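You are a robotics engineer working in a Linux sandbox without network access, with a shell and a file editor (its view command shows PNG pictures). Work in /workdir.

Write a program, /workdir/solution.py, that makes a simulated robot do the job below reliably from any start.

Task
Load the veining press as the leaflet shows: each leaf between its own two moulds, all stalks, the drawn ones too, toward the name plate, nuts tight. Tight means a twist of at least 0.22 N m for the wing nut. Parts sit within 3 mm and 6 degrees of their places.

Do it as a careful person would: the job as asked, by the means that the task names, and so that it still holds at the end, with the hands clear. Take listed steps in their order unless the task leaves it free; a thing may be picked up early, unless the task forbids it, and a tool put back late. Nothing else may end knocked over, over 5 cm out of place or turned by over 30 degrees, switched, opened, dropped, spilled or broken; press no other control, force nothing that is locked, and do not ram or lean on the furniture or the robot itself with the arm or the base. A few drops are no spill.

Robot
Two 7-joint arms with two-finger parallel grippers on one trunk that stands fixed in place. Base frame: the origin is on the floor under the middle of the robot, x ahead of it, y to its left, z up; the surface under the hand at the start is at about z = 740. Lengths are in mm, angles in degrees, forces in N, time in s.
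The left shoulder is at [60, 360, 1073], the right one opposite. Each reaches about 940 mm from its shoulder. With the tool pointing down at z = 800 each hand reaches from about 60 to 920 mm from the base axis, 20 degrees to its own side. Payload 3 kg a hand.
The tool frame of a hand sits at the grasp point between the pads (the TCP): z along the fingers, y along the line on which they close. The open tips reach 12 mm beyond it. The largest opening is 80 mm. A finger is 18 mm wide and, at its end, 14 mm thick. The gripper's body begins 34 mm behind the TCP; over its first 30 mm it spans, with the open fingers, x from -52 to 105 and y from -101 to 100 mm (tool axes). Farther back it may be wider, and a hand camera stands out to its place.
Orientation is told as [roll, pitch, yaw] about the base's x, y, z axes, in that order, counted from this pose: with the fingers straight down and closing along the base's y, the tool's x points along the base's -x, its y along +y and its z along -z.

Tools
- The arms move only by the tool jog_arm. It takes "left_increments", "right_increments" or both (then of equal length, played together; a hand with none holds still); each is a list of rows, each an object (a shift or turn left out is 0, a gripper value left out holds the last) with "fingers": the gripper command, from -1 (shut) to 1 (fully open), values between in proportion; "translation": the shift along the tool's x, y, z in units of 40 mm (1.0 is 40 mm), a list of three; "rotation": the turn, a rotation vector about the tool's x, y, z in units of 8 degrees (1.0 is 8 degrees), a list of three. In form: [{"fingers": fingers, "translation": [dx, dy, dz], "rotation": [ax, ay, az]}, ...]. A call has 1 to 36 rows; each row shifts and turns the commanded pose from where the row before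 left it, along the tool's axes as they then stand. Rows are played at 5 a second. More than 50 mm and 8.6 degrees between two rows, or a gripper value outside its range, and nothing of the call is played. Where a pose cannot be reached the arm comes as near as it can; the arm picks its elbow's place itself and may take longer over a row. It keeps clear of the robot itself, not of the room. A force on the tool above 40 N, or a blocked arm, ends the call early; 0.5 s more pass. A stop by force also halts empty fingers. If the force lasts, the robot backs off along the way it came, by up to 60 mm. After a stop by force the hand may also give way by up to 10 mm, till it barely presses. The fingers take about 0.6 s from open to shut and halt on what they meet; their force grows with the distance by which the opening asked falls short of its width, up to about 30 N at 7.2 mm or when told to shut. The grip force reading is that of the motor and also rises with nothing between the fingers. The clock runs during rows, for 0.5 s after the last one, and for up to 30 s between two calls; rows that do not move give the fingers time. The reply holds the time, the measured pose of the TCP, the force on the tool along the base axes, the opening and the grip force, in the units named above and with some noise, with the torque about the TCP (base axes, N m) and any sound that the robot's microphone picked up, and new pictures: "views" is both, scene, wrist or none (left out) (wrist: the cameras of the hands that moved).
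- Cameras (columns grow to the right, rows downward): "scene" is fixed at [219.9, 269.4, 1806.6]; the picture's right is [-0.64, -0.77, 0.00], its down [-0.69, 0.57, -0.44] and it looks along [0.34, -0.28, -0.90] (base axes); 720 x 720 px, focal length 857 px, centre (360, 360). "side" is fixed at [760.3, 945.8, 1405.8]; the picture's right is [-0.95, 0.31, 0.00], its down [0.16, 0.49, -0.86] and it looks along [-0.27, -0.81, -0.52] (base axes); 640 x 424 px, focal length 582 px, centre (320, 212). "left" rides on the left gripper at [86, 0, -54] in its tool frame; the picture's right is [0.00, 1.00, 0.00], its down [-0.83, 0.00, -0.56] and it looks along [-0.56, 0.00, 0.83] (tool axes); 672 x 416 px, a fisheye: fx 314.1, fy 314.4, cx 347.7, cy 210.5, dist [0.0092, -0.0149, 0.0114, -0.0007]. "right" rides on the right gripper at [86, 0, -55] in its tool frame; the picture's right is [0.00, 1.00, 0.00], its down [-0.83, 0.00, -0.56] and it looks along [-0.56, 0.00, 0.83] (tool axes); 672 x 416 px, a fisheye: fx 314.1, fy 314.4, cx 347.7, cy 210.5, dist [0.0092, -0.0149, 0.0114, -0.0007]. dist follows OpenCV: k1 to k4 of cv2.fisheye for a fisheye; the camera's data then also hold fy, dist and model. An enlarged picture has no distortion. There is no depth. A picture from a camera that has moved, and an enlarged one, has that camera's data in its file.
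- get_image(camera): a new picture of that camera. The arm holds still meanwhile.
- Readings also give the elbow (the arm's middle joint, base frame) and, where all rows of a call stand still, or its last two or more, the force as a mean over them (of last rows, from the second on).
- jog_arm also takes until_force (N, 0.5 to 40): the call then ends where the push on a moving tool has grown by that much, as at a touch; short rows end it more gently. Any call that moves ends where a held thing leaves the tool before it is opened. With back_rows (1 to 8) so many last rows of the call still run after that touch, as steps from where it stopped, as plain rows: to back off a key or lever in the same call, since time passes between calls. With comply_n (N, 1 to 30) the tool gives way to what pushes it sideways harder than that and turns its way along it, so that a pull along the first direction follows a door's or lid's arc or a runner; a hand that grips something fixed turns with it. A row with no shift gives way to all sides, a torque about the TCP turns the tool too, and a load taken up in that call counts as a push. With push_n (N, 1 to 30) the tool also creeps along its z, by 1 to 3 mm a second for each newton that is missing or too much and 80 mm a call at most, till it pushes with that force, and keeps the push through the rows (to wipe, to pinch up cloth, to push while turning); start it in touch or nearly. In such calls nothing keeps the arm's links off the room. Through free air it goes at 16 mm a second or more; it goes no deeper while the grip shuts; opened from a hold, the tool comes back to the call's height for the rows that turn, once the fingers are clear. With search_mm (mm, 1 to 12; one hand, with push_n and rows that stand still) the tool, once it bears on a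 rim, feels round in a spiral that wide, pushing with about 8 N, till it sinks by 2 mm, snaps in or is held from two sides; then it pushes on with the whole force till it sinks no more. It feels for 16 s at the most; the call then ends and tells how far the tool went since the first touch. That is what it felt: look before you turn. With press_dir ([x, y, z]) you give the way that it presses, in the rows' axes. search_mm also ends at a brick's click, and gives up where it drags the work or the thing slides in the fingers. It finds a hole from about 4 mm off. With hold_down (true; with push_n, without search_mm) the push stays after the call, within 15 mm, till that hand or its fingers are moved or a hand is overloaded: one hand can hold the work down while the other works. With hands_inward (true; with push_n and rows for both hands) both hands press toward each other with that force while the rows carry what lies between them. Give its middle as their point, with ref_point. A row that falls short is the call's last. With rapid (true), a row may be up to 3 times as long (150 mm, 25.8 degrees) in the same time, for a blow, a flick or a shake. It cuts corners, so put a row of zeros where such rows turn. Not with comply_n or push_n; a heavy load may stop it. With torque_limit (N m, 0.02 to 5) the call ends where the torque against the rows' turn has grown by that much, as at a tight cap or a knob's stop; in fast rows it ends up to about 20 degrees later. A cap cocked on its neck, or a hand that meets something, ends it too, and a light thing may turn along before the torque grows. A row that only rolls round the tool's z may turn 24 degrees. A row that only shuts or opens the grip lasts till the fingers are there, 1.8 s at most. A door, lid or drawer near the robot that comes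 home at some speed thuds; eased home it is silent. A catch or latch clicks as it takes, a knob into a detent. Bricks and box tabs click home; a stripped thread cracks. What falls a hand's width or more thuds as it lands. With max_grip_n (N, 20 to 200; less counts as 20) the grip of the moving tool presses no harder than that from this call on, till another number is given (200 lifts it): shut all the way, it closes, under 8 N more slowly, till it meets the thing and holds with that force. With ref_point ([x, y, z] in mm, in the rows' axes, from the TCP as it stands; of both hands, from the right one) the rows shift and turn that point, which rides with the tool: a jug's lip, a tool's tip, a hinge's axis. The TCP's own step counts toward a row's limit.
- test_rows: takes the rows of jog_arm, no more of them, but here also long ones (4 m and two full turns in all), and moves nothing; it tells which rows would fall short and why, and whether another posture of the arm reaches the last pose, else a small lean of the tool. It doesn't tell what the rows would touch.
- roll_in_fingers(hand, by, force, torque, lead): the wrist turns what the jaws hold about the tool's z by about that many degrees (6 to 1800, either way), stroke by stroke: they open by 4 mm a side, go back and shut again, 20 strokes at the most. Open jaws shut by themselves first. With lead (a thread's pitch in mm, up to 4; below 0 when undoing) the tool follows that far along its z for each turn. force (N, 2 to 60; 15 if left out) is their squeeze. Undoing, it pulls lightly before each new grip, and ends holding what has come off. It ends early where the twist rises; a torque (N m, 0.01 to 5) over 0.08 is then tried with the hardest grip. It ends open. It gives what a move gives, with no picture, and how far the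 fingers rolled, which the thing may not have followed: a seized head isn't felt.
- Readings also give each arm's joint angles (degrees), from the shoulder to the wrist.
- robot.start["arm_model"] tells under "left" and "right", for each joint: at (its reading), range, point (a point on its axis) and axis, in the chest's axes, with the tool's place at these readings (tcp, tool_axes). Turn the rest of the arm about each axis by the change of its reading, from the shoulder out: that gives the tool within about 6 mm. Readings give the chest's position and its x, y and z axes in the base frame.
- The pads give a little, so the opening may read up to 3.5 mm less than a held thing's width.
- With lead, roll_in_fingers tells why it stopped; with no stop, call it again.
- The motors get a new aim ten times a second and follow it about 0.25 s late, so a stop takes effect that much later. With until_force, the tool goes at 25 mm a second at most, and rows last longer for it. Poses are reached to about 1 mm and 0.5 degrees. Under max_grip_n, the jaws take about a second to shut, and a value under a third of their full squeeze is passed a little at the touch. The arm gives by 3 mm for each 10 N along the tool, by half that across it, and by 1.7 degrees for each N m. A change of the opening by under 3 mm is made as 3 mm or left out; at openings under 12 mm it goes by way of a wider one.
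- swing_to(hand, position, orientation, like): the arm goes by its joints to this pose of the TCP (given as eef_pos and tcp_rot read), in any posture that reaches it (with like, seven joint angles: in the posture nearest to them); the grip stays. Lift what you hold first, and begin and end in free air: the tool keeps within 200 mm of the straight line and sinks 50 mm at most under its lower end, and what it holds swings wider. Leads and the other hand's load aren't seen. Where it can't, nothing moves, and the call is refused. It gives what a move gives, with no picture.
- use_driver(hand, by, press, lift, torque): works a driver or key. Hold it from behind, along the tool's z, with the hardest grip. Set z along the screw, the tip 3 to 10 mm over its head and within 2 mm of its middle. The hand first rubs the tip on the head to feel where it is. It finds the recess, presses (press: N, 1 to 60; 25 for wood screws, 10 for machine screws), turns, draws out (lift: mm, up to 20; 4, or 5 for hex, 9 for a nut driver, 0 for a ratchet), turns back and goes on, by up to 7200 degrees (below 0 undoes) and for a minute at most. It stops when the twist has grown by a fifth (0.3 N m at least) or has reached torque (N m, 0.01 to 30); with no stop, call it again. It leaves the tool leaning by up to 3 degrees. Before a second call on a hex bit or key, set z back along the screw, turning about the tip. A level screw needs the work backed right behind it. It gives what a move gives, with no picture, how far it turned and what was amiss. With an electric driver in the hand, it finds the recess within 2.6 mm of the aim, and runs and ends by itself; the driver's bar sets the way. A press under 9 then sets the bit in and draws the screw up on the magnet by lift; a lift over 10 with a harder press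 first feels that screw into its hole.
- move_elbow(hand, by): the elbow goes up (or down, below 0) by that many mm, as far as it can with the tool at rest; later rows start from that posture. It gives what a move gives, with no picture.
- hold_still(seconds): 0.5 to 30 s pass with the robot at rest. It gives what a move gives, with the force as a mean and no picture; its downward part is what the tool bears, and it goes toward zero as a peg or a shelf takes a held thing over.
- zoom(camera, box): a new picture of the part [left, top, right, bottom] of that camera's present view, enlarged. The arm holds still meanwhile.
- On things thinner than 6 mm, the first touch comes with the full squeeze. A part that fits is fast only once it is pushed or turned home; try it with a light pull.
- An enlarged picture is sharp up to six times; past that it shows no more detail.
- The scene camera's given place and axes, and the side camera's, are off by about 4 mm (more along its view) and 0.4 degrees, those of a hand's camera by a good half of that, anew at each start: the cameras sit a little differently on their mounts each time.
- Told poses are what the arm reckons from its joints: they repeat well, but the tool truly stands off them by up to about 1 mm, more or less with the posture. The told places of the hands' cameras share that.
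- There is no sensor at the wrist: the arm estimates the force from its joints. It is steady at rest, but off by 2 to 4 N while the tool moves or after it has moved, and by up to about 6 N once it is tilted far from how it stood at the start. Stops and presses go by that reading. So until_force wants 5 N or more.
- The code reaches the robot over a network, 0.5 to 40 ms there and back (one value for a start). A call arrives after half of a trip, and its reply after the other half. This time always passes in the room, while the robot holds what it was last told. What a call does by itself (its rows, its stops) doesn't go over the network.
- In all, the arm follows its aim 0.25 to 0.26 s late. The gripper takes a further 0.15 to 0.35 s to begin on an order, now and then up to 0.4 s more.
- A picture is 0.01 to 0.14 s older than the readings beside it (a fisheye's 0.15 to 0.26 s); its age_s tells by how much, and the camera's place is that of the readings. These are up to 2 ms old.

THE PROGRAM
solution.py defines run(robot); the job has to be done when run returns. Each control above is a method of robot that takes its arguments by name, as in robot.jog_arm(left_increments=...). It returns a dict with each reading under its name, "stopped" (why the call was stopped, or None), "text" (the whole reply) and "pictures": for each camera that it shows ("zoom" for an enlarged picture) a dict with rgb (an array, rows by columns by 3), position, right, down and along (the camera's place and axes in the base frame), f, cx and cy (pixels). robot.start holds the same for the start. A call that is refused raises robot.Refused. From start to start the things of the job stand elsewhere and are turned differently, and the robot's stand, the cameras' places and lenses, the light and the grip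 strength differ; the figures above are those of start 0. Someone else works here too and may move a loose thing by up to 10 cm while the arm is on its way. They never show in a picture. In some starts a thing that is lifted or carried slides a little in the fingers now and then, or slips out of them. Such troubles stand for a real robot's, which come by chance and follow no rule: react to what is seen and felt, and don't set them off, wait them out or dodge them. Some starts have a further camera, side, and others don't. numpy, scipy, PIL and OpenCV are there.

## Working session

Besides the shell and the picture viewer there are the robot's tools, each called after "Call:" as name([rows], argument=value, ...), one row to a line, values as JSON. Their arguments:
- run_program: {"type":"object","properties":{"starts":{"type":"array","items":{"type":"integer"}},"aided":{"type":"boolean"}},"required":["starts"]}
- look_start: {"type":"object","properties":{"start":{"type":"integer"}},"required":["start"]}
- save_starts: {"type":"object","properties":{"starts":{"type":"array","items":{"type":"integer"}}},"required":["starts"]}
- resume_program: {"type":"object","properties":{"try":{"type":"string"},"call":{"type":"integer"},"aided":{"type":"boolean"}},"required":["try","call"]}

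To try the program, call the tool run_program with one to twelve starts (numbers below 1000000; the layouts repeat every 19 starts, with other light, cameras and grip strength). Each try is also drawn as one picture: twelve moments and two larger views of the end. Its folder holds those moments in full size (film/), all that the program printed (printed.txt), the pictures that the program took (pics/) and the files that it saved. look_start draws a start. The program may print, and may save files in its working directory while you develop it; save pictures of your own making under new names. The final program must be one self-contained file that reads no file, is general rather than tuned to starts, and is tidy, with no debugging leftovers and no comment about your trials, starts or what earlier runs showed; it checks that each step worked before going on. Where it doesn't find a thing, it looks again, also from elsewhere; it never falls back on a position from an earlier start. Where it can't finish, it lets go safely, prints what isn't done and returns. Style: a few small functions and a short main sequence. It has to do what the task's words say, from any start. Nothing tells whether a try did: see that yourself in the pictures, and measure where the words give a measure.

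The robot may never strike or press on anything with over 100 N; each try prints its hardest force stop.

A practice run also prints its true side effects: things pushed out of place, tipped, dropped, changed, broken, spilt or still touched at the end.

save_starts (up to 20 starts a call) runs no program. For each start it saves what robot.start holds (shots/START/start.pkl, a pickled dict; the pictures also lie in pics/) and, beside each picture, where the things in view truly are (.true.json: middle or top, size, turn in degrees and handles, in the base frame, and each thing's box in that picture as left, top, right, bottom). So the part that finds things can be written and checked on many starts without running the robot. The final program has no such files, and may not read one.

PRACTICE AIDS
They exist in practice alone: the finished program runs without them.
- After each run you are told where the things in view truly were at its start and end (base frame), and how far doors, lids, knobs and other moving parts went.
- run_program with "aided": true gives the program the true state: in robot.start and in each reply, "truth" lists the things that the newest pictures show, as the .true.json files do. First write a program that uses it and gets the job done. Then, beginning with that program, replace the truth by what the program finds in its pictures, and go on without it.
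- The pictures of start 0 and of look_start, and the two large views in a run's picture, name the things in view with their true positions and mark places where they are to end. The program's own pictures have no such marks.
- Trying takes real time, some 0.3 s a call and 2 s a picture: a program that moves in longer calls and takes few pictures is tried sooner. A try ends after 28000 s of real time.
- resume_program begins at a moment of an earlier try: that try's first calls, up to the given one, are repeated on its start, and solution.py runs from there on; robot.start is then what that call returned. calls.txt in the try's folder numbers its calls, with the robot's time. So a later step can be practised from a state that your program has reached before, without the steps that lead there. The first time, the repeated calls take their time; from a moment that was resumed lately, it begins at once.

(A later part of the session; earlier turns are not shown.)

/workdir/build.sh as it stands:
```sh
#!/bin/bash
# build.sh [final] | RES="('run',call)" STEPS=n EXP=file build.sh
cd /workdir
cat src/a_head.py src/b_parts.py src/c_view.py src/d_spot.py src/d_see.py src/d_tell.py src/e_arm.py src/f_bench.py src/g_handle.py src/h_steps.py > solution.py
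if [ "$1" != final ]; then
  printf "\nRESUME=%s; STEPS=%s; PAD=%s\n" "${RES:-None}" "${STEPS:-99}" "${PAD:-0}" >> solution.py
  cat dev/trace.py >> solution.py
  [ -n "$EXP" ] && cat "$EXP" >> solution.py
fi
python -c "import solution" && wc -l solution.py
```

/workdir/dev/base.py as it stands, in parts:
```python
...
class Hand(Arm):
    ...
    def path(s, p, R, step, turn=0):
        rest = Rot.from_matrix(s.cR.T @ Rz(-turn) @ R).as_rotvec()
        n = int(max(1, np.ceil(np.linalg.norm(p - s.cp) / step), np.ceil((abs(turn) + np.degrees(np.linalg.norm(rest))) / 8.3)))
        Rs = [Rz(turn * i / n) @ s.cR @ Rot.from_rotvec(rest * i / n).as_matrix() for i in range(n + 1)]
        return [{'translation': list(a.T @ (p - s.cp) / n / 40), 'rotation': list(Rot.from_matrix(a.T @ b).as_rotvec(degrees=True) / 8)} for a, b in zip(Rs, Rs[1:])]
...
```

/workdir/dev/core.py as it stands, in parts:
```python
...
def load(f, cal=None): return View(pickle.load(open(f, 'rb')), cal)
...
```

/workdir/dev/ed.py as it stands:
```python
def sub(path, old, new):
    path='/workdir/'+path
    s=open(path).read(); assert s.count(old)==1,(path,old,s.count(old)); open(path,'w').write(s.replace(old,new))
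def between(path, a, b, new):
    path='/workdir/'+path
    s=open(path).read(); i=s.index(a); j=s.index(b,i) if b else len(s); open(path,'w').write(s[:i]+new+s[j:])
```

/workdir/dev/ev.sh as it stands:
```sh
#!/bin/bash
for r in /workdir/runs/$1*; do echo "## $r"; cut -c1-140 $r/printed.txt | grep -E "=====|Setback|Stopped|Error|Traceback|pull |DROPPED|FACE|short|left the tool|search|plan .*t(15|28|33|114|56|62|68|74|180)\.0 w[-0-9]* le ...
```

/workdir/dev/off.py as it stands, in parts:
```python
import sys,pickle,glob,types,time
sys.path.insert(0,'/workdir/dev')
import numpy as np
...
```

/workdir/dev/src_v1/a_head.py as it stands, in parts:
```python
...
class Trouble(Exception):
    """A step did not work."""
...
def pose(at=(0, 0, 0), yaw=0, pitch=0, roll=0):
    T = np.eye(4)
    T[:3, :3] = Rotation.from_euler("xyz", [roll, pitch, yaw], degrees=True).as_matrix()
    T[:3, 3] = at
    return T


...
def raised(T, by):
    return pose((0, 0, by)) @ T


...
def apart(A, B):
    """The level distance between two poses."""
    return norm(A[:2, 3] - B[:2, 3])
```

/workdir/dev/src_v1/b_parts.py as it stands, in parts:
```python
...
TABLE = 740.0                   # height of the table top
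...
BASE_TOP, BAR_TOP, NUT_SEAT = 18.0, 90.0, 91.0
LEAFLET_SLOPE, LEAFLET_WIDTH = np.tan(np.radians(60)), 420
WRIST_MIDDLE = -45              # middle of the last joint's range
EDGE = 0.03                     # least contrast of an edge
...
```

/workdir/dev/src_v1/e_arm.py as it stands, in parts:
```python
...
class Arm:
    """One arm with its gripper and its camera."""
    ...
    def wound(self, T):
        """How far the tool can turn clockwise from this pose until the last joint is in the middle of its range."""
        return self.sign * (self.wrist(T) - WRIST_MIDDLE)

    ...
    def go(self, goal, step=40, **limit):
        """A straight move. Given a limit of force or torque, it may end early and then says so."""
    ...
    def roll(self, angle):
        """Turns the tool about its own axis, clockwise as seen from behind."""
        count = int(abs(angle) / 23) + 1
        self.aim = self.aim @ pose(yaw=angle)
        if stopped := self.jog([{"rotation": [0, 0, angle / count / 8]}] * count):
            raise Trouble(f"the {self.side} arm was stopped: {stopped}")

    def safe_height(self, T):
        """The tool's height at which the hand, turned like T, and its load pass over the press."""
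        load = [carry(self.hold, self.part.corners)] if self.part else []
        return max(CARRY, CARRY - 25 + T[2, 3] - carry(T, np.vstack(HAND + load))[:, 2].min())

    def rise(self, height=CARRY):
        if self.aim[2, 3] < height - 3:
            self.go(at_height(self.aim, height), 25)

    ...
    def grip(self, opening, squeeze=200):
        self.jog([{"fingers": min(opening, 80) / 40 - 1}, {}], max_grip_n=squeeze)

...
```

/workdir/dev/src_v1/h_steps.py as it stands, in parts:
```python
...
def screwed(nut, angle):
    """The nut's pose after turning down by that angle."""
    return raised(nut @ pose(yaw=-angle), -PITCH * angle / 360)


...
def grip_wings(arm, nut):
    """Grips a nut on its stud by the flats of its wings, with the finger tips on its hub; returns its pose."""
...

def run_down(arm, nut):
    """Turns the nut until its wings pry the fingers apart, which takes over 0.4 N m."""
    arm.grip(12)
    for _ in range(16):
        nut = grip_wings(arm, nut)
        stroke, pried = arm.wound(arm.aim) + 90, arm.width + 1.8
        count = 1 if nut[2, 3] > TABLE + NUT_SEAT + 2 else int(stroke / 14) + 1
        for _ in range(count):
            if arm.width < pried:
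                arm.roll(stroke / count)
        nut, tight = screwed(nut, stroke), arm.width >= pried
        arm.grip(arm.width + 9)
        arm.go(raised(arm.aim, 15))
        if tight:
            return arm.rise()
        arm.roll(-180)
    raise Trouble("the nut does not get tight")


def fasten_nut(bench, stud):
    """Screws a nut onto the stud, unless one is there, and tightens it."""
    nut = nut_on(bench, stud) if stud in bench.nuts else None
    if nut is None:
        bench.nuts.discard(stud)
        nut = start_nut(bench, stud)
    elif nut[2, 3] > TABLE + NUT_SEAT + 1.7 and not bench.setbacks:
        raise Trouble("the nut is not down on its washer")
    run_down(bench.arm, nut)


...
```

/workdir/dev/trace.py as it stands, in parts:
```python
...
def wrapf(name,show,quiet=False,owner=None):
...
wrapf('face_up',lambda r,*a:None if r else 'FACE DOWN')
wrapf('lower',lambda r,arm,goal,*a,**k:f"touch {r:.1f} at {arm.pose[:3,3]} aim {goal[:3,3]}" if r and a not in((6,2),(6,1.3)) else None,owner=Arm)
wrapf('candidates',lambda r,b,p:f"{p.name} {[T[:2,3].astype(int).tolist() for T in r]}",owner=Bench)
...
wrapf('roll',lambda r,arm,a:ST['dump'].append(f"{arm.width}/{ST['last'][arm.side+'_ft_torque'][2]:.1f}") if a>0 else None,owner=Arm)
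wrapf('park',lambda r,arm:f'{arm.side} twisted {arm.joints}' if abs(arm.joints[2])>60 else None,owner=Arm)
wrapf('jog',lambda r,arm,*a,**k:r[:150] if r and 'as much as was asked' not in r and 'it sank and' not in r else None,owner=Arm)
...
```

Call:
run_program(starts=[206,200,201,202,203,204], aided=true)

```text
start 206: the program crashed; ended at 3 s after 1 calls; force stops 0; side effects: none; picture: runs/067_start206/film.png
truly, at the start (base frame, mm): veining press base middle [461.0, 181.0, 789.0], turned 179.0 degrees; blue lower mould middle [571.0, 356.0, 745.0], turned -108.0 degrees; wired rose leaf middle [680.0, 106.0, 755.0], turned -90.0 degrees; blue upper mould middle [679.0, -16.0, 745.0], turned -94.0 degrees; yellow lower mould middle [694.0, 395.0, 745.0], turned -94.0 degrees; wired round leaf middle [680.0, 254.0, 755.0], turned -90.0 degrees; yellow upper mould middle [477.0, -39.0, 745.0], turned -103.0 degrees; red lower mould middle [452.0, 371.0, 745.0], turned -114.0 degrees; wired willow leaf middle [680.0, 180.0, 755.0], turned -90.0 degrees; red upper mould middle [580.0, 24.0, 745.0], turned -78.0 degrees; press bar middle [757.0, 135.0, 746.0], turned -88.0 degrees; washer middle [763.0, 450.0, 757.0], turned -89.0 degrees; washer middle [751.0, 21.0, 757.0], turned -89.0 degrees; wing nut middle [763.0, 389.0, 759.0], turned -89.0 degrees; wing nut middle [752.0, -40.0, 759.0], turned -89.0 degrees; red rose pick middle [677.0, -327.0, 769.0], turned -90.0 degrees
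truly, at the end (base frame, mm): veining press base middle [461.0, 181.0, 789.0], turned 179.0 degrees; blue lower mould middle [571.0, 356.0, 745.0], turned -108.0 degrees; wired rose leaf middle [680.0, 106.0, 755.0], turned -90.0 degrees; blue upper mould middle [679.0, -16.0, 745.0], turned -94.0 degrees; yellow lower mould middle [694.0, 395.0, 745.0], turned -94.0 degrees; wired round leaf middle [680.0, 254.0, 755.0], turned -90.0 degrees; yellow upper mould middle [477.0, -39.0, 745.0], turned -103.0 degrees; red lower mould middle [452.0, 371.0, 745.0], turned -114.0 degrees; wired willow leaf middle [680.0, 180.0, 755.0], turned -90.0 degrees; red upper mould middle [580.0, 24.0, 745.0], turned -78.0 degrees; press bar middle [757.0, 135.0, 746.0], turned -88.0 degrees; washer middle [763.0, 450.0, 757.0], turned -89.0 degrees; washer middle [751.0, 21.0, 757.0], turned -89.0 degrees; wing nut middle [763.0, 389.0, 759.0], turned -89.0 degrees; wing nut middle [752.0, -40.0, 759.0], turned -89.0 degrees; red rose pick middle [677.0, -327.0, 769.0], turned -90.0 degrees
16.2 16.3 0.0

start 200: the program crashed; ended at 3 s after 1 calls; force stops 0; side effects: none; picture: runs/067_start200/film.png
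truly, at the start (base frame, mm): veining press base middle [518.0, 235.0, 789.0], turned -29.0 degrees; blue lower mould middle [625.0, 443.0, 745.0], turned -69.0 degrees; wired rose leaf middle [702.0, 157.0, 755.0], turned -100.0 degrees; blue upper mould middle [738.0, -52.0, 745.0], turned -83.0 degrees; yellow lower mould middle [749.0, 435.0, 745.0], turned -94.0 degrees; wired round leaf middle [729.0, 303.0, 755.0], turned -100.0 degrees; yellow upper mould middle [539.0, -8.0, 745.0], turned -60.0 degrees; red lower mould middle [439.0, 411.0, 745.0], turned 120.0 degrees; wired willow leaf middle [715.0, 230.0, 755.0], turned -100.0 degrees; red upper mould middle [649.0, -36.0, 745.0], turned -85.0 degrees; press bar middle [815.0, 195.0, 746.0], turned -90.0 degrees; washer middle [816.0, 416.0, 757.0], turned -90.0 degrees; washer middle [816.0, 16.0, 757.0], turned -90.0 degrees; wing nut middle [816.0, 355.0, 759.0], turned -90.0 degrees; wing nut middle [816.0, -45.0, 759.0], turned -90.0 degrees; red rose pick middle [727.0, -327.0, 769.0], turned -90.0 degrees
truly, at the end (base frame, mm): veining press base middle [518.0, 235.0, 789.0], turned -29.0 degrees; blue lower mould middle [625.0, 443.0, 745.0], turned -69.0 degrees; wired rose leaf middle [702.0, 157.0, 755.0], turned -100.0 degrees; blue upper mould middle [738.0, -52.0, 745.0], turned -83.0 degrees; yellow lower mould middle [749.0, 435.0, 745.0], turned -94.0 degrees; wired round leaf middle [729.0, 303.0, 755.0], turned -100.0 degrees; yellow upper mould middle [539.0, -8.0, 745.0], turned -60.0 degrees; red lower mould middle [439.0, 411.0, 745.0], turned 120.0 degrees; wired willow leaf middle [715.0, 230.0, 755.0], turned -100.0 degrees; red upper mould middle [649.0, -36.0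, 745.0], turned -85.0 degrees; press bar middle [815.0, 195.0, 746.0], turned -90.0 degrees; washer middle [816.0, 416.0, 757.0], turned -90.0 degrees; washer middle [816.0, 16.0, 757.0], turned -90.0 degrees; wing nut middle [816.0, 355.0, 759.0], turned -90.0 degrees; wing nut middle [816.0, -45.0, 759.0], turned -90.0 degrees; red rose pick middle [727.0, -327.0, 769.0], turned -90.0 degrees
21.8 21.6 0.0

start 201: the program crashed; ended at 3 s after 1 calls; force stops 0; side effects: none; picture: runs/067_start201/film.png
truly, at the start (base frame, mm): veining press base middle [382.0, 96.0, 789.0], turned -168.0 degrees; blue lower mould middle [568.0, 345.0, 745.0], turned -83.0 degrees; wired rose leaf middle [681.0, 11.0, 755.0], turned -89.0 degrees; blue upper mould middle [692.0, -152.0, 745.0], turned -82.0 degrees; yellow lower mould middle [667.0, 357.0, 745.0], turned -91.0 degrees; wired round leaf middle [677.0, 159.0, 755.0], turned -89.0 degrees; yellow upper mould middle [462.0, -116.0, 745.0], turned -118.0 degrees; red lower mould middle [470.0, 271.0, 745.0], turned -82.0 degrees; wired willow leaf middle [679.0, 85.0, 755.0], turned -89.0 degrees; red upper mould middle [579.0, -28.0, 745.0], turned -102.0 degrees; press bar middle [760.0, 53.0, 746.0], turned -86.0 degrees; washer middle [746.0, 394.0, 757.0], turned -91.0 degrees; washer middle [766.0, -84.0, 757.0], turned -90.0 degrees; wing nut middle [745.0, 333.0, 759.0], turned -91.0 degrees; wing nut middle [766.0, -145.0, 759.0], turned -90.0 degrees; cork block middle [697.0, 86.0, 747.0], turned -89.0 degrees
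truly, at the end (base frame, mm): veining press base middle [382.0, 96.0, 789.0], turned -168.0 degrees; blue lower mould middle [568.0, 345.0, 745.0], turned -83.0 degrees; wired rose leaf middle [681.0, 11.0, 755.0], turned -89.0 degrees; blue upper mould middle [692.0, -152.0, 745.0], turned -82.0 degrees; yellow lower mould middle [667.0, 357.0, 745.0], turned -91.0 degrees; wired round leaf middle [677.0, 159.0, 755.0], turned -89.0 degrees; yellow upper mould middle [462.0, -116.0, 745.0], turned -118.0 degrees; red lower mould middle [470.0, 271.0, 745.0], turned -82.0 degrees; wired willow leaf middle [679.0, 85.0, 755.0], turned -89.0 degrees; red upper mould middle [579.0, -28.0, 745.0], turned -102.0 degrees; press bar middle [760.0, 53.0, 746.0], turned -86.0 degrees; washer middle [746.0, 394.0, 757.0], turned -91.0 degrees; washer middle [766.0, -84.0, 757.0], turned -90.0 degrees; wing nut middle [745.0, 333.0, 759.0], turned -91.0 degrees; wing nut middle [766.0, -145.0, 759.0], turned -90.0 degrees; cork block middle [697.0, 86.0, 747.0], turned -89.0 degrees
32.9 32.6 0.0

start 202: the program crashed; ended at 3 s after 1 calls; force stops 0; side effects: none; picture: runs/067_start202/film.png
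truly, at the start (base frame, mm): veining press base middle [521.0, 222.0, 789.0], turned 156.0 degrees; blue lower mould middle [633.0, 483.0, 745.0], turned -78.0 degrees; wired rose leaf middle [681.0, 163.0, 755.0], turned -104.0 degrees; blue upper mould middle [734.0, -5.0, 745.0], turned -97.0 degrees; yellow lower mould middle [730.0, 431.0, 745.0], turned -80.0 degrees; wired round leaf middle [717.0, 307.0, 755.0], turned -104.0 degrees; yellow upper mould middle [440.0, 12.0, 745.0], turned -75.0 degrees; red lower mould middle [526.0, 440.0, 745.0], turned -108.0 degrees; wired willow leaf middle [699.0, 235.0, 755.0], turned -104.0 degrees; red upper mould middle [573.0, -34.0, 745.0], turned -73.0 degrees; press bar middle [810.0, 232.0, 746.0], turned -93.0 degrees; washer middle [816.0, 466.0, 757.0], turned -90.0 degrees; washer middle [816.0, 66.0, 757.0], turned -90.0 degrees; wing nut middle [816.0, 405.0, 759.0], turned -90.0 degrees; wing nut middle [816.0, 5.0, 759.0], turned -90.0 degrees; red rose pick middle [727.0, -277.0, 769.0], turned -90.0 degrees
truly, at the end (base frame, mm): veining press base middle [521.0, 222.0, 789.0], turned 156.0 degrees; blue lower mould middle [633.0, 483.0, 745.0], turned -78.0 degrees; wired rose leaf middle [681.0, 163.0, 755.0], turned -104.0 degrees; blue upper mould middle [734.0, -5.0, 745.0], turned -97.0 degrees; yellow lower mould middle [730.0, 431.0, 745.0], turned -80.0 degrees; wired round leaf middle [717.0, 307.0, 755.0], turned -104.0 degrees; yellow upper mould middle [440.0, 12.0, 745.0], turned -75.0 degrees; red lower mould middle [526.0, 440.0, 745.0], turned -108.0 degrees; wired willow leaf middle [699.0, 235.0, 755.0], turned -104.0 degrees; red upper mould middle [573.0, -34.0,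 745.0], turned -73.0 degrees; press bar middle [810.0, 232.0, 746.0], turned -93.0 degrees; washer middle [816.0, 466.0, 757.0], turned -90.0 degrees; washer middle [816.0, 66.0, 757.0], turned -90.0 degrees; wing nut middle [816.0, 405.0, 759.0], turned -90.0 degrees; wing nut middle [816.0, 5.0, 759.0], turned -90.0 degrees; red rose pick middle [727.0, -277.0, 769.0], turned -90.0 degrees
31.5 31.5 0.0

start 203: the program crashed; ended at 3 s after 1 calls; force stops 0; side effects: none; picture: runs/067_start203/film.png
truly, at the start (base frame, mm): veining press base middle [575.0, 67.0, 789.0], turned 67.0 degrees; blue lower mould middle [661.0, 300.0, 745.0], turned -121.0 degrees; wired rose leaf middle [716.0, -19.0, 755.0], turned -105.0 degrees; blue upper mould middle [776.0, -159.0, 745.0], turned -92.0 degrees; yellow lower mould middle [780.0, 347.0, 745.0], turned -91.0 degrees; wired round leaf middle [754.0, 124.0, 755.0], turned -105.0 degrees; yellow upper mould middle [586.0, -149.0, 745.0], turned -74.0 degrees; red lower mould middle [548.0, 293.0, 745.0], turned -83.0 degrees; wired willow leaf middle [735.0, 52.0, 755.0], turned -105.0 degrees; red upper mould middle [699.0, -148.0, 745.0], turned -88.0 degrees; press bar middle [857.0, 80.0, 746.0], turned -87.0 degrees; washer middle [856.0, 373.0, 757.0], turned -84.0 degrees; washer middle [860.0, -152.0, 757.0], turned -98.0 degrees; wing nut middle [863.0, 312.0, 759.0], turned -84.0 degrees; wing nut middle [852.0, -213.0, 759.0], turned -98.0 degrees; cork block middle [753.0, 48.0, 747.0], turned -105.0 degrees
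truly, at the end (base frame, mm): veining press base middle [575.0, 67.0, 789.0], turned 67.0 degrees; blue lower mould middle [661.0, 300.0, 745.0], turned -121.0 degrees; wired rose leaf middle [716.0, -19.0, 755.0], turned -105.0 degrees; blue upper mould middle [776.0, -159.0, 745.0], turned -92.0 degrees; yellow lower mould middle [780.0, 347.0, 745.0], turned -91.0 degrees; wired round leaf middle [754.0, 124.0, 755.0], turned -105.0 degrees; yellow upper mould middle [586.0, -149.0, 745.0], turned -74.0 degrees; red lower mould middle [548.0, 293.0, 745.0], turned -83.0 degrees; wired willow leaf middle [735.0, 52.0, 755.0], turned -105.0 degrees; red upper mould middle [699.0, -148.0, 745.0], turned -88.0 degrees; press bar middle [857.0, 80.0, 746.0], turned -87.0 degrees; washer middle [856.0, 373.0, 757.0], turned -84.0 degrees; washer middle [860.0, -152.0, 757.0], turned -98.0 degrees; wing nut middle [863.0, 312.0, 759.0], turned -84.0 degrees; wing nut middle [852.0, -213.0, 759.0], turned -98.0 degrees; cork block middle [753.0, 48.0, 747.0], turned -105.0 degrees
24.0 23.2 0.0

start 204: the program crashed; ended at 3 s after 1 calls; force stops 0; side effects: none; picture: runs/067_start204/film.png
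truly, at the start (base frame, mm): veining press base middle [540.0, -7.0, 789.0], turned 71.0 degrees; blue lower mould middle [584.0, 268.0, 745.0], turned -97.0 degrees; wired rose leaf middle [680.0, -44.0, 755.0], turned -90.0 degrees; blue upper mould middle [669.0, -164.0, 745.0], turned -95.0 degrees; yellow lower mould middle [682.0, 251.0, 745.0], turned -88.0 degrees; wired round leaf middle [680.0, 104.0, 755.0], turned -90.0 degrees; yellow upper mould middle [463.0, -194.0, 745.0], turned -76.0 degrees; red lower mould middle [419.0, 250.0, 745.0], turned -58.0 degrees; wired willow leaf middle [680.0, 30.0, 755.0], turned -90.0 degrees; red upper mould middle [563.0, -233.0, 745.0], turned -91.0 degrees; press bar middle [762.0, 37.0, 746.0], turned -92.0 degrees; washer middle [760.0, 285.0, 757.0], turned -87.0 degrees; washer middle [757.0, -150.0, 757.0], turned -91.0 degrees; wing nut middle [763.0, 224.0, 759.0], turned -87.0 degrees; wing nut middle [744.0, -214.0, 754.0], turned 83.0 degrees; red rose pick middle [677.0, -477.0, 769.0], turned -90.0 degrees
truly, at the end (base frame, mm): veining press base middle [540.0, -7.0, 789.0], turned 71.0 degrees; blue lower mould middle [584.0, 268.0, 745.0], turned -97.0 degrees; wired rose leaf middle [680.0, -44.0, 755.0], turned -90.0 degrees; blue upper mould middle [669.0, -164.0, 745.0], turned -95.0 degrees; yellow lower mould middle [682.0, 251.0, 745.0], turned -88.0 degrees; wired round leaf middle [680.0, 104.0, 755.0], turned -90.0 degrees; yellow upper mould middle [463.0, -194.0, 745.0], turned -76.0 degrees; red lower mould middle [419.0, 250.0, 745.0], turned -58.0 degrees; wired willow leaf middle [680.0, 30.0, 755.0], turned -90.0 degrees; red upper mould middle [563.0, -233.0, 745.0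], turned -91.0 degrees; press bar middle [762.0, 37.0, 746.0], turned -92.0 degrees; washer middle [760.0, 285.0, 757.0], turned -87.0 degrees; washer middle [757.0, -150.0, 757.0], turned -91.0 degrees; wing nut middle [763.0, 224.0, 759.0], turned -87.0 degrees; wing nut middle [744.0, -214.0, 754.0], turned 83.0 degrees; red rose pick middle [677.0, -477.0, 769.0], turned -90.0 degrees
32.7 32.6 0.0
```

```bash
cd /workdir/dev && cat > /tmp/e.py <<'EOF'
import sys; sys.path.insert(0,'/workdir/dev')
from ed import *
sub('src/b_parts.py','''WRIST_MIDDLE = -45 ''','''TIGHT = 0.27                    # N m: the 0.22 asked for, and a margin
WRIST_MIDDLE = -45 ''')
sub('src/e_arm.py','''    def safe_height(''','''    def twist(self):
        """The torque with which the work resists a clockwise turn."""
        return np.mean([self.robot.hold_still(seconds=0.5)[self.side + "_ft_torque"][2] for _ in range(6)])

    def safe_height(''')
between('src/h_steps.py','def run_down','def fasten_nut','''def turn_nut(arm, angle, step):
    """Turns the gripped nut; True as soon as it is tight, with its wings prying the fingers apart."""
    count, pried = int(angle / step) + 1, arm.width + 1.8
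    for _ in range(count):
        arm.roll(angle / count)
        if arm.width > pried and arm.twist() > TIGHT:
            return True
    return False


def run_down(arm, nut):
    """Turns the nut stroke by stroke until it is tight."""
    arm.grip(12)
    for _ in range(16):
        nut = grip_wings(arm, nut)
        stroke = arm.wound(arm.aim) + 90
        tight = turn_nut(arm, stroke, 360 if nut[2, 3] > TABLE + NUT_SEAT + 2 else 14)
        nut = screwed(nut, stroke)
        arm.grip(arm.width + 9)
        arm.go(raised(arm.aim, 15))
        if tight:
            return arm.rise()
        arm.roll(-180)
    raise Trouble("the nut does not get tight")


''')
sub('dev/trace.py',"wrapf('park',","wrapf('twist',lambda r,arm:f'{r:.2f} w{arm.width} grip {ST[\"last\"][arm.side+\"_gripper_force\"]}',owner=Arm)\nwrapf('park',")
sub('dev/trace.py',"if r and a not in((6,2),(6,1.3)) else None","if (r or a==(6,1.3)) and a!=(6,2) else None")
EOF
python /tmp/e.py; cd ..; PAD=25 ./build.sh
```

```text
1478 solution.py
```

Call:
run_program(starts=[211,201,207,205,206])

```text
start 211: the program ran to its end; ended at 1549 s after 1066 calls; force stops 0; side effects: none; picture: runs/068_start211/film.png
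truly, at the start (base frame, mm): veining press base middle [500.0, 162.0, 789.0], turned -6.0 degrees; blue lower mould middle [641.0, 365.0, 745.0], turned -89.0 degrees; wired rose leaf middle [773.0, 54.0, 755.0], turned -86.0 degrees; blue upper mould middle [778.0, -69.0, 745.0], turned -84.0 degrees; yellow lower mould middle [782.0, 357.0, 745.0], turned -81.0 degrees; wired round leaf middle [764.0, 202.0, 755.0], turned -86.0 degrees; yellow upper mould middle [527.0, -26.0, 745.0], turned -101.0 degrees; red lower mould middle [547.0, 317.0, 745.0], turned -85.0 degrees; wired willow leaf middle [768.0, 128.0, 755.0], turned -86.0 degrees; red upper mould middle [649.0, -65.0, 745.0], turned -103.0 degrees; press bar middle [684.0, 129.0, 746.0], turned -90.0 degrees; washer middle [867.0, 343.0, 757.0], turned -91.0 degrees; washer middle [856.0, -46.0, 757.0], turned -86.0 degrees; wing nut middle [842.0, 282.0, 750.0], turned -96.0 degrees; wing nut middle [861.0, -107.0, 759.0], turned -86.0 degrees; red rose pick middle [777.0, -377.0, 769.0], turned -90.0 degrees
truly, at the end (base frame, mm): veining press base middle [499.0, 162.0, 789.0], turned -6.0 degrees; blue lower mould middle [499.0, 162.0, 763.0], turned -6.0 degrees; wired rose leaf middle [497.0, 143.0, 766.0], turned -6.0 degrees; blue upper mould middle [499.0, 162.0, 773.0], turned -6.0 degrees; yellow lower mould middle [499.0, 162.0, 783.0], turned -6.0 degrees; wired round leaf middle [497.0, 142.0, 786.0], turned -6.0 degrees; yellow upper mould middle [499.0, 161.0, 792.0], turned -6.0 degrees; red lower mould middle [500.0, 161.0, 802.0], turned -6.0 degrees; wired willow leaf middle [498.0, 141.0, 805.0], turned -6.0 degrees; red upper mould middle [499.0, 161.0, 812.0], turned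 -6.0 degrees; press bar middle [499.0, 161.0, 823.0], turned -6.0 degrees; washer middle [448.0, 167.0, 830.0], turned -139.0 degrees; washer middle [551.0, 156.0, 830.0], turned -32.0 degrees; wing nut middle [551.0, 156.0, 842.0], turned -156.0 degrees; wing nut middle [448.0, 167.0, 842.0], turned 12.0 degrees; wreath arc middle [605.0, -495.0, 751.0], turned 0.0 degrees
                                                                                                                                                                                                                                                                                                                                                                                                                                                                                                                                                                                                                                                                                                                                                                                                                                                                                                                                                                                                                                                                                                                                                                                                                                                                                                                                                                                                                                                                                                                                                                                                                                                                                                                                                                                                                                                                                                                                                                                                                                                                                                      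                                                                                                                                                                                                                                                                                                                                                                                                                                                                              END real 2055 s

start 201: the program ran to its end; ended at 1486 s after 1009 calls; force stops 0; side effects: none; picture: runs/068_start201/film.png
truly, at the start (base frame, mm): veining press base middle [382.0, 96.0, 789.0], turned -168.0 degrees; blue lower mould middle [568.0, 345.0, 745.0], turned -83.0 degrees; wired rose leaf middle [681.0, 11.0, 755.0], turned -89.0 degrees; blue upper mould middle [692.0, -152.0, 745.0], turned -82.0 degrees; yellow lower mould middle [667.0, 357.0, 745.0], turned -91.0 degrees; wired round leaf middle [677.0, 159.0, 755.0], turned -89.0 degrees; yellow upper mould middle [462.0, -116.0, 745.0], turned -118.0 degrees; red lower mould middle [470.0, 271.0, 745.0], turned -82.0 degrees; wired willow leaf middle [679.0, 85.0, 755.0], turned -89.0 degrees; red upper mould middle [579.0, -28.0, 745.0], turned -102.0 degrees; press bar middle [760.0, 53.0, 746.0], turned -86.0 degrees; washer middle [746.0, 394.0, 757.0], turned -91.0 degrees; washer middle [766.0, -84.0, 757.0], turned -90.0 degrees; wing nut middle [745.0, 333.0, 759.0], turned -91.0 degrees; wing nut middle [766.0, -145.0, 759.0], turned -90.0 degrees; cork block middle [697.0, 86.0, 747.0], turned -89.0 degrees
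truly, at the end (base frame, mm): veining press base middle [382.0, 96.0, 789.0], turned -168.0 degrees; blue lower mould middle [383.0, 96.0, 763.0], turned -168.0 degrees; wired rose leaf middle [379.0, 115.0, 766.0], turned -168.0 degrees; blue upper mould middle [382.0, 97.0, 773.0], turned -168.0 degrees; yellow lower mould middle [382.0, 96.0, 783.0], turned -168.0 degrees; wired round leaf middle [378.0, 115.0, 786.0], turned -169.0 degrees; yellow upper mould middle [381.0, 96.0, 792.0], turned -168.0 degrees; red lower mould middle [383.0, 96.0, 802.0], turned -168.0 degrees; wired willow leaf middle [378.0, 115.0, 805.0], turned -167.0 degrees; red upper mould middle [383.0, 97.0, 812.0], turned -168.0 degrees; press bar middle [383.0, 97.0, 823.0], turned -169.0 degrees; washer middle [433.0, 107.0, 830.0], turned -149.0 degrees; washer middle [331.0, 86.0, 830.0], turned 0.0 degrees; wing nut middle [433.0, 107.0, 842.0], turned -169.0 degrees; wing nut middle [331.0, 86.0, 842.0], turned 0.0 degrees; wreath arc middle [505.0, -545.0, 751.0], turned 0.0 degrees
                                                                                                                                                                                                                                                                                                                                                                                                                                                                                                                                                                                                                                                                                                                                                                                                                                                                                                                                                                                                                                                                                                                                                                                                                                                                                                                                                            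                                                                                                                                                                                                                                                                                                                                                                                                                                                                                                                                                                                                                                                                                                                                                                                                                                                                                                                                                                                                                                                                                                                                                                                                                        END real 2133 s

start 207: the program ran to its end; ended at 1784 s after 1225 calls; force stops 0; side effects: none; picture: runs/068_start207/film.png
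truly, at the start (base frame, mm): veining press base middle [508.0, 44.0, 789.0], turned -143.0 degrees; blue lower mould middle [651.0, 305.0, 745.0], turned -101.0 degrees; wired rose leaf middle [695.0, 24.0, 755.0], turned -80.0 degrees; blue upper mould middle [735.0, -174.0, 745.0], turned -105.0 degrees; yellow lower mould middle [736.0, 317.0, 745.0], turned -89.0 degrees; wired round leaf middle [670.0, 170.0, 755.0], turned -80.0 degrees; yellow upper mould middle [547.0, -152.0, 745.0], turned -94.0 degrees; red lower mould middle [420.0, 267.0, 745.0], turned -68.0 degrees; wired willow leaf middle [683.0, 97.0, 755.0], turned -80.0 degrees; red upper mould middle [637.0, -154.0, 745.0], turned -98.0 degrees; press bar middle [813.0, 113.0, 746.0], turned -86.0 degrees; washer middle [804.0, 309.0, 757.0], turned -88.0 degrees; washer middle [816.0, -84.0, 757.0], turned -90.0 degrees; wing nut middle [808.0, 264.0, 755.0], turned 83.0 degrees; wing nut middle [816.0, -145.0, 759.0], turned -90.0 degrees; red rose pick middle [727.0, -427.0, 769.0], turned -90.0 degrees
truly, at the end (base frame, mm): veining press base middle [507.0, 44.0, 789.0], turned -144.0 degrees; blue lower mould middle [508.0, 44.0, 763.0], turned -144.0 degrees; wired rose leaf middle [497.0, 60.0, 766.0], turned -144.0 degrees; blue upper mould middle [507.0, 45.0, 773.0], turned -144.0 degrees; yellow lower mould middle [507.0, 44.0, 783.0], turned -144.0 degrees; wired round leaf middle [496.0, 60.0, 786.0], turned -144.0 degrees; yellow upper mould middle [508.0, 45.0, 793.0], turned -144.0 degrees; red lower mould middle [508.0, 45.0, 802.0], turned -144.0 degrees; wired willow leaf middle [496.0, 59.0, 805.0], turned -143.0 degrees; red upper mould middle [508.0, 44.0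, 812.0], turned -144.0 degrees; press bar middle [507.0, 45.0, 823.0], turned -144.0 degrees; washer middle [549.0, 76.0, 830.0], turned -147.0 degrees; washer middle [465.0, 14.0, 830.0], turned -21.0 degrees; wing nut middle [465.0, 14.0, 842.0], turned -168.0 degrees; wing nut middle [549.0, 75.0, 842.0], turned -3.0 degrees; wreath arc middle [555.0, -545.0, 751.0], turned 0.0 degrees
                                                                                                                                                                                                                                                                                                                                                                                                                                                                                                                                                                                                                                                                                                                                                                                                                                                                                                                                                                                                                                                                                                                                                                                                                                                                                                                                                                                                                                                                                                                                                                                                                                                                                                                                                                                                                                                                                                                                                                                                                                                                                       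                                                                                                                                                                                                                                                                                                                                                                                                                                                                                             END real 2293 s

start 205: the program ran to its end; ended at 1787 s after 1207 calls; force stops 1, the hardest at 40 N; side effects: none; picture: runs/068_start205/film.png
truly, at the start (base frame, mm): veining press base middle [393.0, 113.0, 789.0], turned -169.0 degrees; blue lower mould middle [570.0, 210.0, 745.0], turned -100.0 degrees; wired rose leaf middle [675.0, 17.0, 755.0], turned -91.0 degrees; blue upper mould middle [682.0, -189.0, 745.0], turned -90.0 degrees; yellow lower mould middle [682.0, 333.0, 745.0], turned -90.0 degrees; wired round leaf middle [678.0, 165.0, 755.0], turned -91.0 degrees; yellow upper mould middle [485.0, -160.0, 745.0], turned -84.0 degrees; red lower mould middle [429.0, 320.0, 745.0], turned -99.0 degrees; wired willow leaf middle [676.0, 91.0, 755.0], turned -91.0 degrees; red upper mould middle [598.0, -128.0, 745.0], turned -96.0 degrees; press bar middle [760.0, 85.0, 746.0], turned -96.0 degrees; washer middle [765.0, 301.0, 757.0], turned -91.0 degrees; washer middle [754.0, -96.0, 757.0], turned -93.0 degrees; wing nut middle [752.0, 264.0, 753.0], turned 161.0 degrees; wing nut middle [751.0, -157.0, 759.0], turned -93.0 degrees; cork block middle [694.0, 91.0, 747.0], turned -91.0 degrees
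truly, at the end (base frame, mm): veining press base middle [394.0, 114.0, 789.0], turned -168.0 degrees; blue lower mould middle [394.0, 114.0, 763.0], turned -168.0 degrees; wired rose leaf middle [390.0, 133.0, 766.0], turned -168.0 degrees; blue upper mould middle [394.0, 114.0, 773.0], turned -168.0 degrees; yellow lower mould middle [394.0, 114.0, 783.0], turned -168.0 degrees; wired round leaf middle [390.0, 134.0, 786.0], turned -168.0 degrees; yellow upper mould middle [394.0, 114.0, 792.0], turned -168.0 degrees; red lower mould middle [394.0, 115.0, 802.0], turned -169.0 degrees; wired willow leaf middle [391.0, 134.0, 805.0], turned -169.0 degrees; red upper mould middle [394.0, 115.0, 812.0], turned -169.0 degrees; press bar middle [393.0, 115.0, 823.0], turned -168.0 degrees; washer middle [444.0, 125.0, 830.0], turned -151.0 degrees; washer middle [343.0, 104.0, 830.0], turned -26.0 degrees; wing nut middle [343.0, 103.0, 842.0], turned 16.0 degrees; wing nut middle [445.0, 125.0, 842.0], turned 9.0 degrees; wreath arc middle [505.0, -545.0, 751.0], turned 0.0 degrees
                                                                                                                                                                                                                                                                                                                                                                                                                                                                                                                                                                                                                                                                                                                                                                                                                                                                                                                                                                                                                                                                                                                                                                                                                                                                                                                                                  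                                                                                                                                                                                                                                                                                                                                                                                                                                                                                                                                                                                                                                                                                                                                                                                                                                                                                                                                                                                                                                                                                                                                                                                                                                  END real 2379 s

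start 206: the program ran to its end; ended at 1559 s after 1064 calls; force stops 0; side effects: none; picture: runs/068_start206/film.png
truly, at the start (base frame, mm): veining press base middle [461.0, 181.0, 789.0], turned 179.0 degrees; blue lower mould middle [571.0, 356.0, 745.0], turned -108.0 degrees; wired rose leaf middle [680.0, 106.0, 755.0], turned -90.0 degrees; blue upper mould middle [679.0, -16.0, 745.0], turned -94.0 degrees; yellow lower mould middle [694.0, 395.0, 745.0], turned -94.0 degrees; wired round leaf middle [680.0, 254.0, 755.0], turned -90.0 degrees; yellow upper mould middle [477.0, -39.0, 745.0], turned -103.0 degrees; red lower mould middle [452.0, 371.0, 745.0], turned -114.0 degrees; wired willow leaf middle [680.0, 180.0, 755.0], turned -90.0 degrees; red upper mould middle [580.0, 24.0, 745.0], turned -78.0 degrees; press bar middle [757.0, 135.0, 746.0], turned -88.0 degrees; washer middle [763.0, 450.0, 757.0], turned -89.0 degrees; washer middle [751.0, 21.0, 757.0], turned -89.0 degrees; wing nut middle [763.0, 389.0, 759.0], turned -89.0 degrees; wing nut middle [752.0, -40.0, 759.0], turned -89.0 degrees; red rose pick middle [677.0, -327.0, 769.0], turned -90.0 degrees
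truly, at the end (base frame, mm): veining press base middle [462.0, 181.0, 789.0], turned 179.0 degrees; blue lower mould middle [462.0, 181.0, 763.0], turned 179.0 degrees; wired rose leaf middle [462.0, 200.0, 766.0], turned 179.0 degrees; blue upper mould middle [462.0, 182.0, 773.0], turned 180.0 degrees; yellow lower mould middle [461.0, 182.0, 783.0], turned 180.0 degrees; wired round leaf middle [461.0, 201.0, 786.0], turned 179.0 degrees; yellow upper mould middle [461.0, 182.0, 793.0], turned 179.0 degrees; red lower mould middle [462.0, 182.0, 803.0], turned 180.0 degrees; wired willow leaf middle [462.0, 201.0, 806.0], turned 180.0 degrees; red upper mould middle [462.0, 182.0, 813.0], turned 179.0 degrees; press bar middle [462.0, 182.0, 823.0], turned -1.0 degrees; washer middle [513.0, 181.0, 830.0], turned -133.0 degrees; washer middle [410.0, 183.0, 830.0], turned -132.0 degrees; wing nut middle [514.0, 181.0, 842.0], turned -129.0 degrees; wing nut middle [410.0, 182.0, 842.0], turned 35.0 degrees; wreath arc middle [505.0, -445.0, 751.0], turned 0.0 degrees
                                                                                                                                                                                                                                                                                                                                                                                                                                                                                                                                                                                                                                                                                                                                                                                                                                                                                                                                                                                                                                                                                                                                                                                                                                                                                                                                                          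                                                                                                                                                                                                                                                                                                                                                                                                                                                                                                                                                                                                                                                                                                                                                                                                                                                                                                                                                                                                                                                                                                                                                                                                                          END real 2048 s
```

```bash
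cd /workdir; dev/ev.sh 068 | cut -c1-120; for r in runs/068*; do grep " twist " $r/printed.txt | sed 's/.*twist//' | paste -s; done; grep -B7 -A3 "force on the tool\|above 40\|overload" runs/068_start205/printed.txt | cut -c1-200 | head -30
```

```text
## /workdir/runs/068_start201
[323 464s] ===== 7 stack_plate red mould
[355 515s] press_down {'search_mm': 2} to [397.3  99.7 824. ] w55.6 F[-1.5  0.2  1.7] : it sank and bears again,
[360 530s] press_down {'search_mm': 2} to [397.4  99.4 812.6] w55.6 F[ 0.8 -2.1  1.9] : it sank and bears again,
[408 606s] ===== 9 cover_leaf red mould willow leaf
[438 647s] press_down {'search_mm': 2} to [367.9  93.1 823.4] w55.6 F[-1.   1.4 -0.2] : it sank and bears again
[445 656s] ===== 10 stack_plate press bar
[488 722s] pull True [696.5  86.6 739.9] y-88.3 t0.2 by 37
[497 735s] pull True [759.   53.8 740.4] y-85.6 t0.2 by 36
## /workdir/runs/068_start205
[170 245s] ===== 3 cover_leaf blue mould rose leaf
Setback: the blue mould has been moved
[509 740s] ===== 10 stack_plate press bar
[552 803s] pull True [694.2  91.3 739.4] y-91.0 t0.1 by 31
[561 816s] pull True [759.6  86.3 740. ] y-95.6 t0.3 by 34
[901 1296s] ===== 15 fasten_nut 52.0
[926 1340s] pull True [768.6 274.9 740. ] y-61.9 t0.0 by 60
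[942 1359s] plan 196 grips: left grip [715.3 254.2 756.1] y-186.9 t5.0 w-178 goal [ 408.  -104.   747.6] y90.0 t28.0 w67
Setback: the right arm was stopped: : the force on the tool passed its limit at 40 N (the readings are from aft
## /workdir/runs/068_start206
[290 432s] ===== 6 cover_leaf yellow mould round leaf
Setback: the yellow mould has been moved
[508 747s] ===== 10 stack_plate press bar
[549 805s] pull True [697.8 180.1 739.8] y-89.7 t0.1 by 37
[558 818s] pull True [756.7 134.8 740.6] y-87.6 t0.3 by 34
## /workdir/runs/068_start207
[166 231s] ===== 3 cover_leaf blue mould rose leaf
Setback: the blue mould has been moved
[497 712s] ===== 10 stack_plate press bar
[540 776s] pull True [812.  112.3 740.7] y-86.1 t0.4 by 34
[854 1225s] ===== 15 fasten_nut 52.0
[879 1271s] pull True [823.7 257.6 740. ] y-117.6 t0.0 by 60
Setback: the wing nut is not where it was put
[962 1393s] pull True [798.6 273.3 740. ] y-87.6 t0.0 by 60
[978 1412s] plan 225 grips: left grip [743.6 267.6 755.7] y-143.7 t20.0 w-136 goal [574. 298. 746.] y-120.0 t15.0 w-38 l
Setback: the wing nut is not in the fingers
## /workdir/runs/068_start211
[798 1151s] ===== 15 fasten_nut 52.0
[814 1172s] plan 16 grips: left grip [831.9 283.6 753.7] y-6.6 t0.0 w-1 goal [640.  380.  752.1] y90.0 t114.0 w-2 lean 3
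[850 1222s] plan 90 grips: left grip [625.5 379.5 755.5] y-1.2 t30.0 w-3 goal [640.  380.  747.6] y60.0 t28.0 w-33 lean 
 1.04 w6.3 grip 43.3	 0.88 w6.3 grip 42.3	 0.97 w5.9 grip 42.9	 0.89 w6.3 grip 43.3
 0.60 w9.9 grip 26.7	 0.78 w6.5 grip 26.9	 0.64 w6.5 grip 26.2	 0.64 w6.5 grip 26.8
 0.41 w5.2 grip 21.7	 0.59 w6.3 grip 20.9	 0.43 w6.0 grip 20.6	 0.74 w7.0 grip 21.0
 0.29 w5.8 grip 29.3	 0.34 w9.4 grip 29.0	 0.36 w6.6 grip 28.9	 0.39 w6.6 grip 28.9
 1.02 w9.0 grip 38.8	 0.86 w7.0 grip 38.8	 0.97 w6.2 grip 38.7	 0.63 w6.4 grip 39.3
[1035 1546s] grip_wings z 833.3 (833.2) w3.4 ['3.4/0.1']
[1041 1558s] lower touch 3.8 at [343.4 104.  854.5] aim [343.8 103.8 850.7]
[1042 1559s] grip_wings z 832.5 (832.7) w3.4 ['3.4/0.2']
[1060 1577s] lower touch 4.1 at [343.6 104.  854. ] aim [343.8 103.8 849.9]
[1061 1578s] grip_wings z 832.0 (831.9) w3.4 ['3.1/0.2']
[1079 1597s] lower touch 3.7 at [344.4 104.  853.1] aim [343.8 103.8 849.4]
[1080 1598s] grip_wings z 831.1 (831.4) w3.4 ['3.4/0.3']
[1093 1608s] jog stopped in row 1 (right hand): the force on the tool passed its limit at 40 N (the readings are from after the stop); the commanded pose is now the me
Setback: the right arm was stopped: stopped in row 1 (right hand): the force on the tool passed its limit at 40 N (the readings are from after the stop); the commanded pose is now the measured one
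[1112 1634s] candidates nut board [[754, -130], [762, 266], [656, 42], [658, 150], [692, -2]]
[1122 1653s] measure_boards ['[ 753.8 -131.8  740.1] y88.4 t0.0', '[763.3 265.7 739.7] y88.9 t0.0']
[1130 1666s]   fit press v169 q0.94 [394.3 114.6 740.6] y-168.0 t0.0 d [ 0.4 -0.2  0.6 -0.   0.   0.2]
```

```bash
cd /workdir && cat > solution.py <<'EOF'
def run(robot):
    def show(r): print(r["right_eef_pos"], r["right_tcp_rot"], r["right_force"], r["right_grip_width"], [round(j) for j in r["right_joint angles"]], r.get("stopped") and "STOP")
    show(robot.start)
    for k in range(13):
        r = robot.jog_arm(right_increments=[{"rotation": [0, 0, 13.5 / 8]}])
        show(r)
        if r["stopped"]: break
EOF
sed -n 1078,1096p runs/068_start205/calls.txt | paste -s
```

```text
1078 1593.4 s jog_arm	1079 1596.7 s jog_arm	1080 1597.8 s jog_arm	1081 1598.7 s jog_arm	1082 1599.4 s jog_arm	1083 1600.1 s jog_arm	1084 1601.0 s jog_arm	1085 1601.7 s jog_arm	1086 1602.4 s jog_arm	1087 1603.2 s jog_arm	1088 1603.9 s jog_arm	1089 1604.6 s jog_arm	1090 1605.4 s jog_arm	1091 1606.1 s jog_arm	1092 1606.8 s jog_arm	1093 1607.9 s jog_arm	1094 1609.0 s jog_arm	1095 1610.1 s jog_arm	1096 1611.4 s jog_arm
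```

Call:
resume_program(try="068_start205", call=1080)

```text
start 205: the program ran to its end; ended at 1608 s after 13 calls; force stops 0; side effects: press nut0 is still touched; picture: runs/069_start205/film.png
truly, at the start (base frame, mm): veining press base middle [393.0, 113.0, 789.0], turned -169.0 degrees; blue lower mould middle [570.0, 210.0, 745.0], turned -100.0 degrees; wired rose leaf middle [675.0, 17.0, 755.0], turned -91.0 degrees; blue upper mould middle [682.0, -189.0, 745.0], turned -90.0 degrees; yellow lower mould middle [682.0, 333.0, 745.0], turned -90.0 degrees; wired round leaf middle [678.0, 165.0, 755.0], turned -91.0 degrees; yellow upper mould middle [485.0, -160.0, 745.0], turned -84.0 degrees; red lower mould middle [429.0, 320.0, 745.0], turned -99.0 degrees; wired willow leaf middle [676.0, 91.0, 755.0], turned -91.0 degrees; red upper mould middle [598.0, -128.0, 745.0], turned -96.0 degrees; press bar middle [760.0, 85.0, 746.0], turned -96.0 degrees; washer middle [765.0, 301.0, 757.0], turned -91.0 degrees; washer middle [754.0, -96.0, 757.0], turned -93.0 degrees; wing nut middle [752.0, 264.0, 753.0], turned 161.0 degrees; wing nut middle [751.0, -157.0, 759.0], turned -93.0 degrees; cork block middle [694.0, 91.0, 747.0], turned -91.0 degrees
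truly, at the end (base frame, mm): veining press base middle [394.0, 114.0, 789.0], turned -168.0 degrees; blue lower mould middle [394.0, 114.0, 763.0], turned -168.0 degrees; wired rose leaf middle [390.0, 133.0, 766.0], turned -168.0 degrees; blue upper mould middle [394.0, 114.0, 773.0], turned -169.0 degrees; yellow lower mould middle [394.0, 114.0, 783.0], turned -168.0 degrees; wired round leaf middle [390.0, 134.0, 786.0], turned -168.0 degrees; yellow upper mould middle [394.0, 114.0, 792.0], turned -168.0 degrees; red lower mould middle [394.0, 115.0, 802.0], turned -169.0 degrees; wired willow leaf middle [391.0, 134.0, 805.0], turned -169.0 degrees; red upper mould middle [394.0, 115.0, 812.0], turned -169.0 degrees; press bar middle [393.0, 115.0, 823.0], turned -168.0 degrees; washer middle [444.0, 125.0, 830.0], turned -151.0 degrees; washer middle [343.0, 104.0, 830.0], turned -26.0 degrees; wing nut middle [343.0, 104.0, 842.0], turned 22.0 degrees; wing nut middle [445.0, 125.0, 842.0], turned 9.0 degrees; cork block middle [663.0, 92.0, 747.0], turned -91.0 degrees
[344.3, 103.8, 853.5] [0.1, -0.1, -167.0] [-0.8, -2.1, 1.5] 3.4 [48, 20, 10, 128, -6, 32, -130] None
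[344.3, 103.5, 853.5] [0.1, -0.2, 179.7] [-1.1, -1.1, 0.5] 3.4 [50, 20, 8, 128, -5, 32, -118] None
[344.4, 103.2, 853.2] [0.2, 0.0, 166.4] [0.8, -2.3, 2.1] 3.4 [52, 20, 6, 128, -4, 32, -105] None
[344.3, 102.9, 853.1] [0.2, 0.1, 152.7] [1.6, -3.5, 1.0] 3.4 [54, 20, 4, 129, -3, 32, -92] None
[344.0, 102.6, 853.1] [0.2, 0.2, 139.3] [0.4, -3.0, 0.1] 3.4 [56, 20, 2, 129, -2, 32, -80] None
[343.8, 102.4, 853.0] [0.1, 0.2, 125.8] [-0.7, -4.8, 2.3] 3.4 [58, 20, 0, 129, 0, 32, -67] None
[343.5, 102.2, 853.0] [0.0, 0.2, 112.4] [-1.1, -5.0, 2.5] 3.4 [62, 19, -4, 129, 2, 32, -55] None
[343.4, 102.3, 853.1] [0.1, 0.2, 98.9] [-0.6, -4.7, 1.3] 3.4 [64, 20, -6, 129, 3, 32, -43] None
[343.1, 102.2, 853.0] [0.0, 0.3, 85.6] [-1.5, -5.4, 1.8] 3.4 [66, 20, -7, 129, 4, 32, -30] None
[342.8, 102.3, 853.1] [0.1, 0.3, 72.1] [-1.3, -5.9, 1.4] 3.4 [68, 20, -9, 129, 6, 32, -18] None
[342.4, 102.4, 853.0] [-0.1, 0.3, 58.9] [-2.3, -6.0, 2.0] 3.4 [70, 20, -11, 129, 7, 32, -5] None
[342.1, 102.5, 852.8] [0.0, 0.3, 45.4] [-2.5, -5.4, 1.9] 3.4 [72, 20, -13, 129, 8, 32, 7] None
[341.9, 102.7, 852.7] [0.1, 0.2, 31.9] [-3.2, -4.6, -0.3] 3.6 [76, 20, -17, 129, 11, 32, 19] None
[341.8, 103.0, 852.7] [0.0, 0.1, 18.5] [-4.3, -3.7, 0.3] 3.9 [78, 21, -19, 129, 12, 32, 31] None
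```

```bash
cd /workdir && ./build.sh final && python - <<'EOF'
import solution as s, numpy as np, pickle
S=pickle.load(open('/workdir/runs/068_start205/states.pkl','rb'))['states'][-1]
a=s.Arm.__new__(s.Arm); a.sign=-1; a.shoulder=S['arms'][1]['shoulder']
T=s.pose((344.3,103.8,853.5),-167)@s.DOWN
stroke=a.wound(T)+90; n=int(stroke/14)+1; print(stroke,n,stroke/n)
open('/workdir/solution.py','w').write(f'''def run(robot):
    def show(r): print(round(r["time"], 1), r["right_eef_pos"], r["right_force"], r["right_grip_width"], [round(j) for j in r["right_joint angles"]], r["right_elbow"], r.get("stopped") and "STOP")
    for k in range(16):
        r = robot.jog_arm(right_increments=[{{"rotation": [0, 0, {stroke/n} / 8]}}])
        if k > 9: show(r)
        if r["stopped"]: break
''')
EOF
```

```text
1351 solution.py
179.50745311711108 13 13.80826562439316
```

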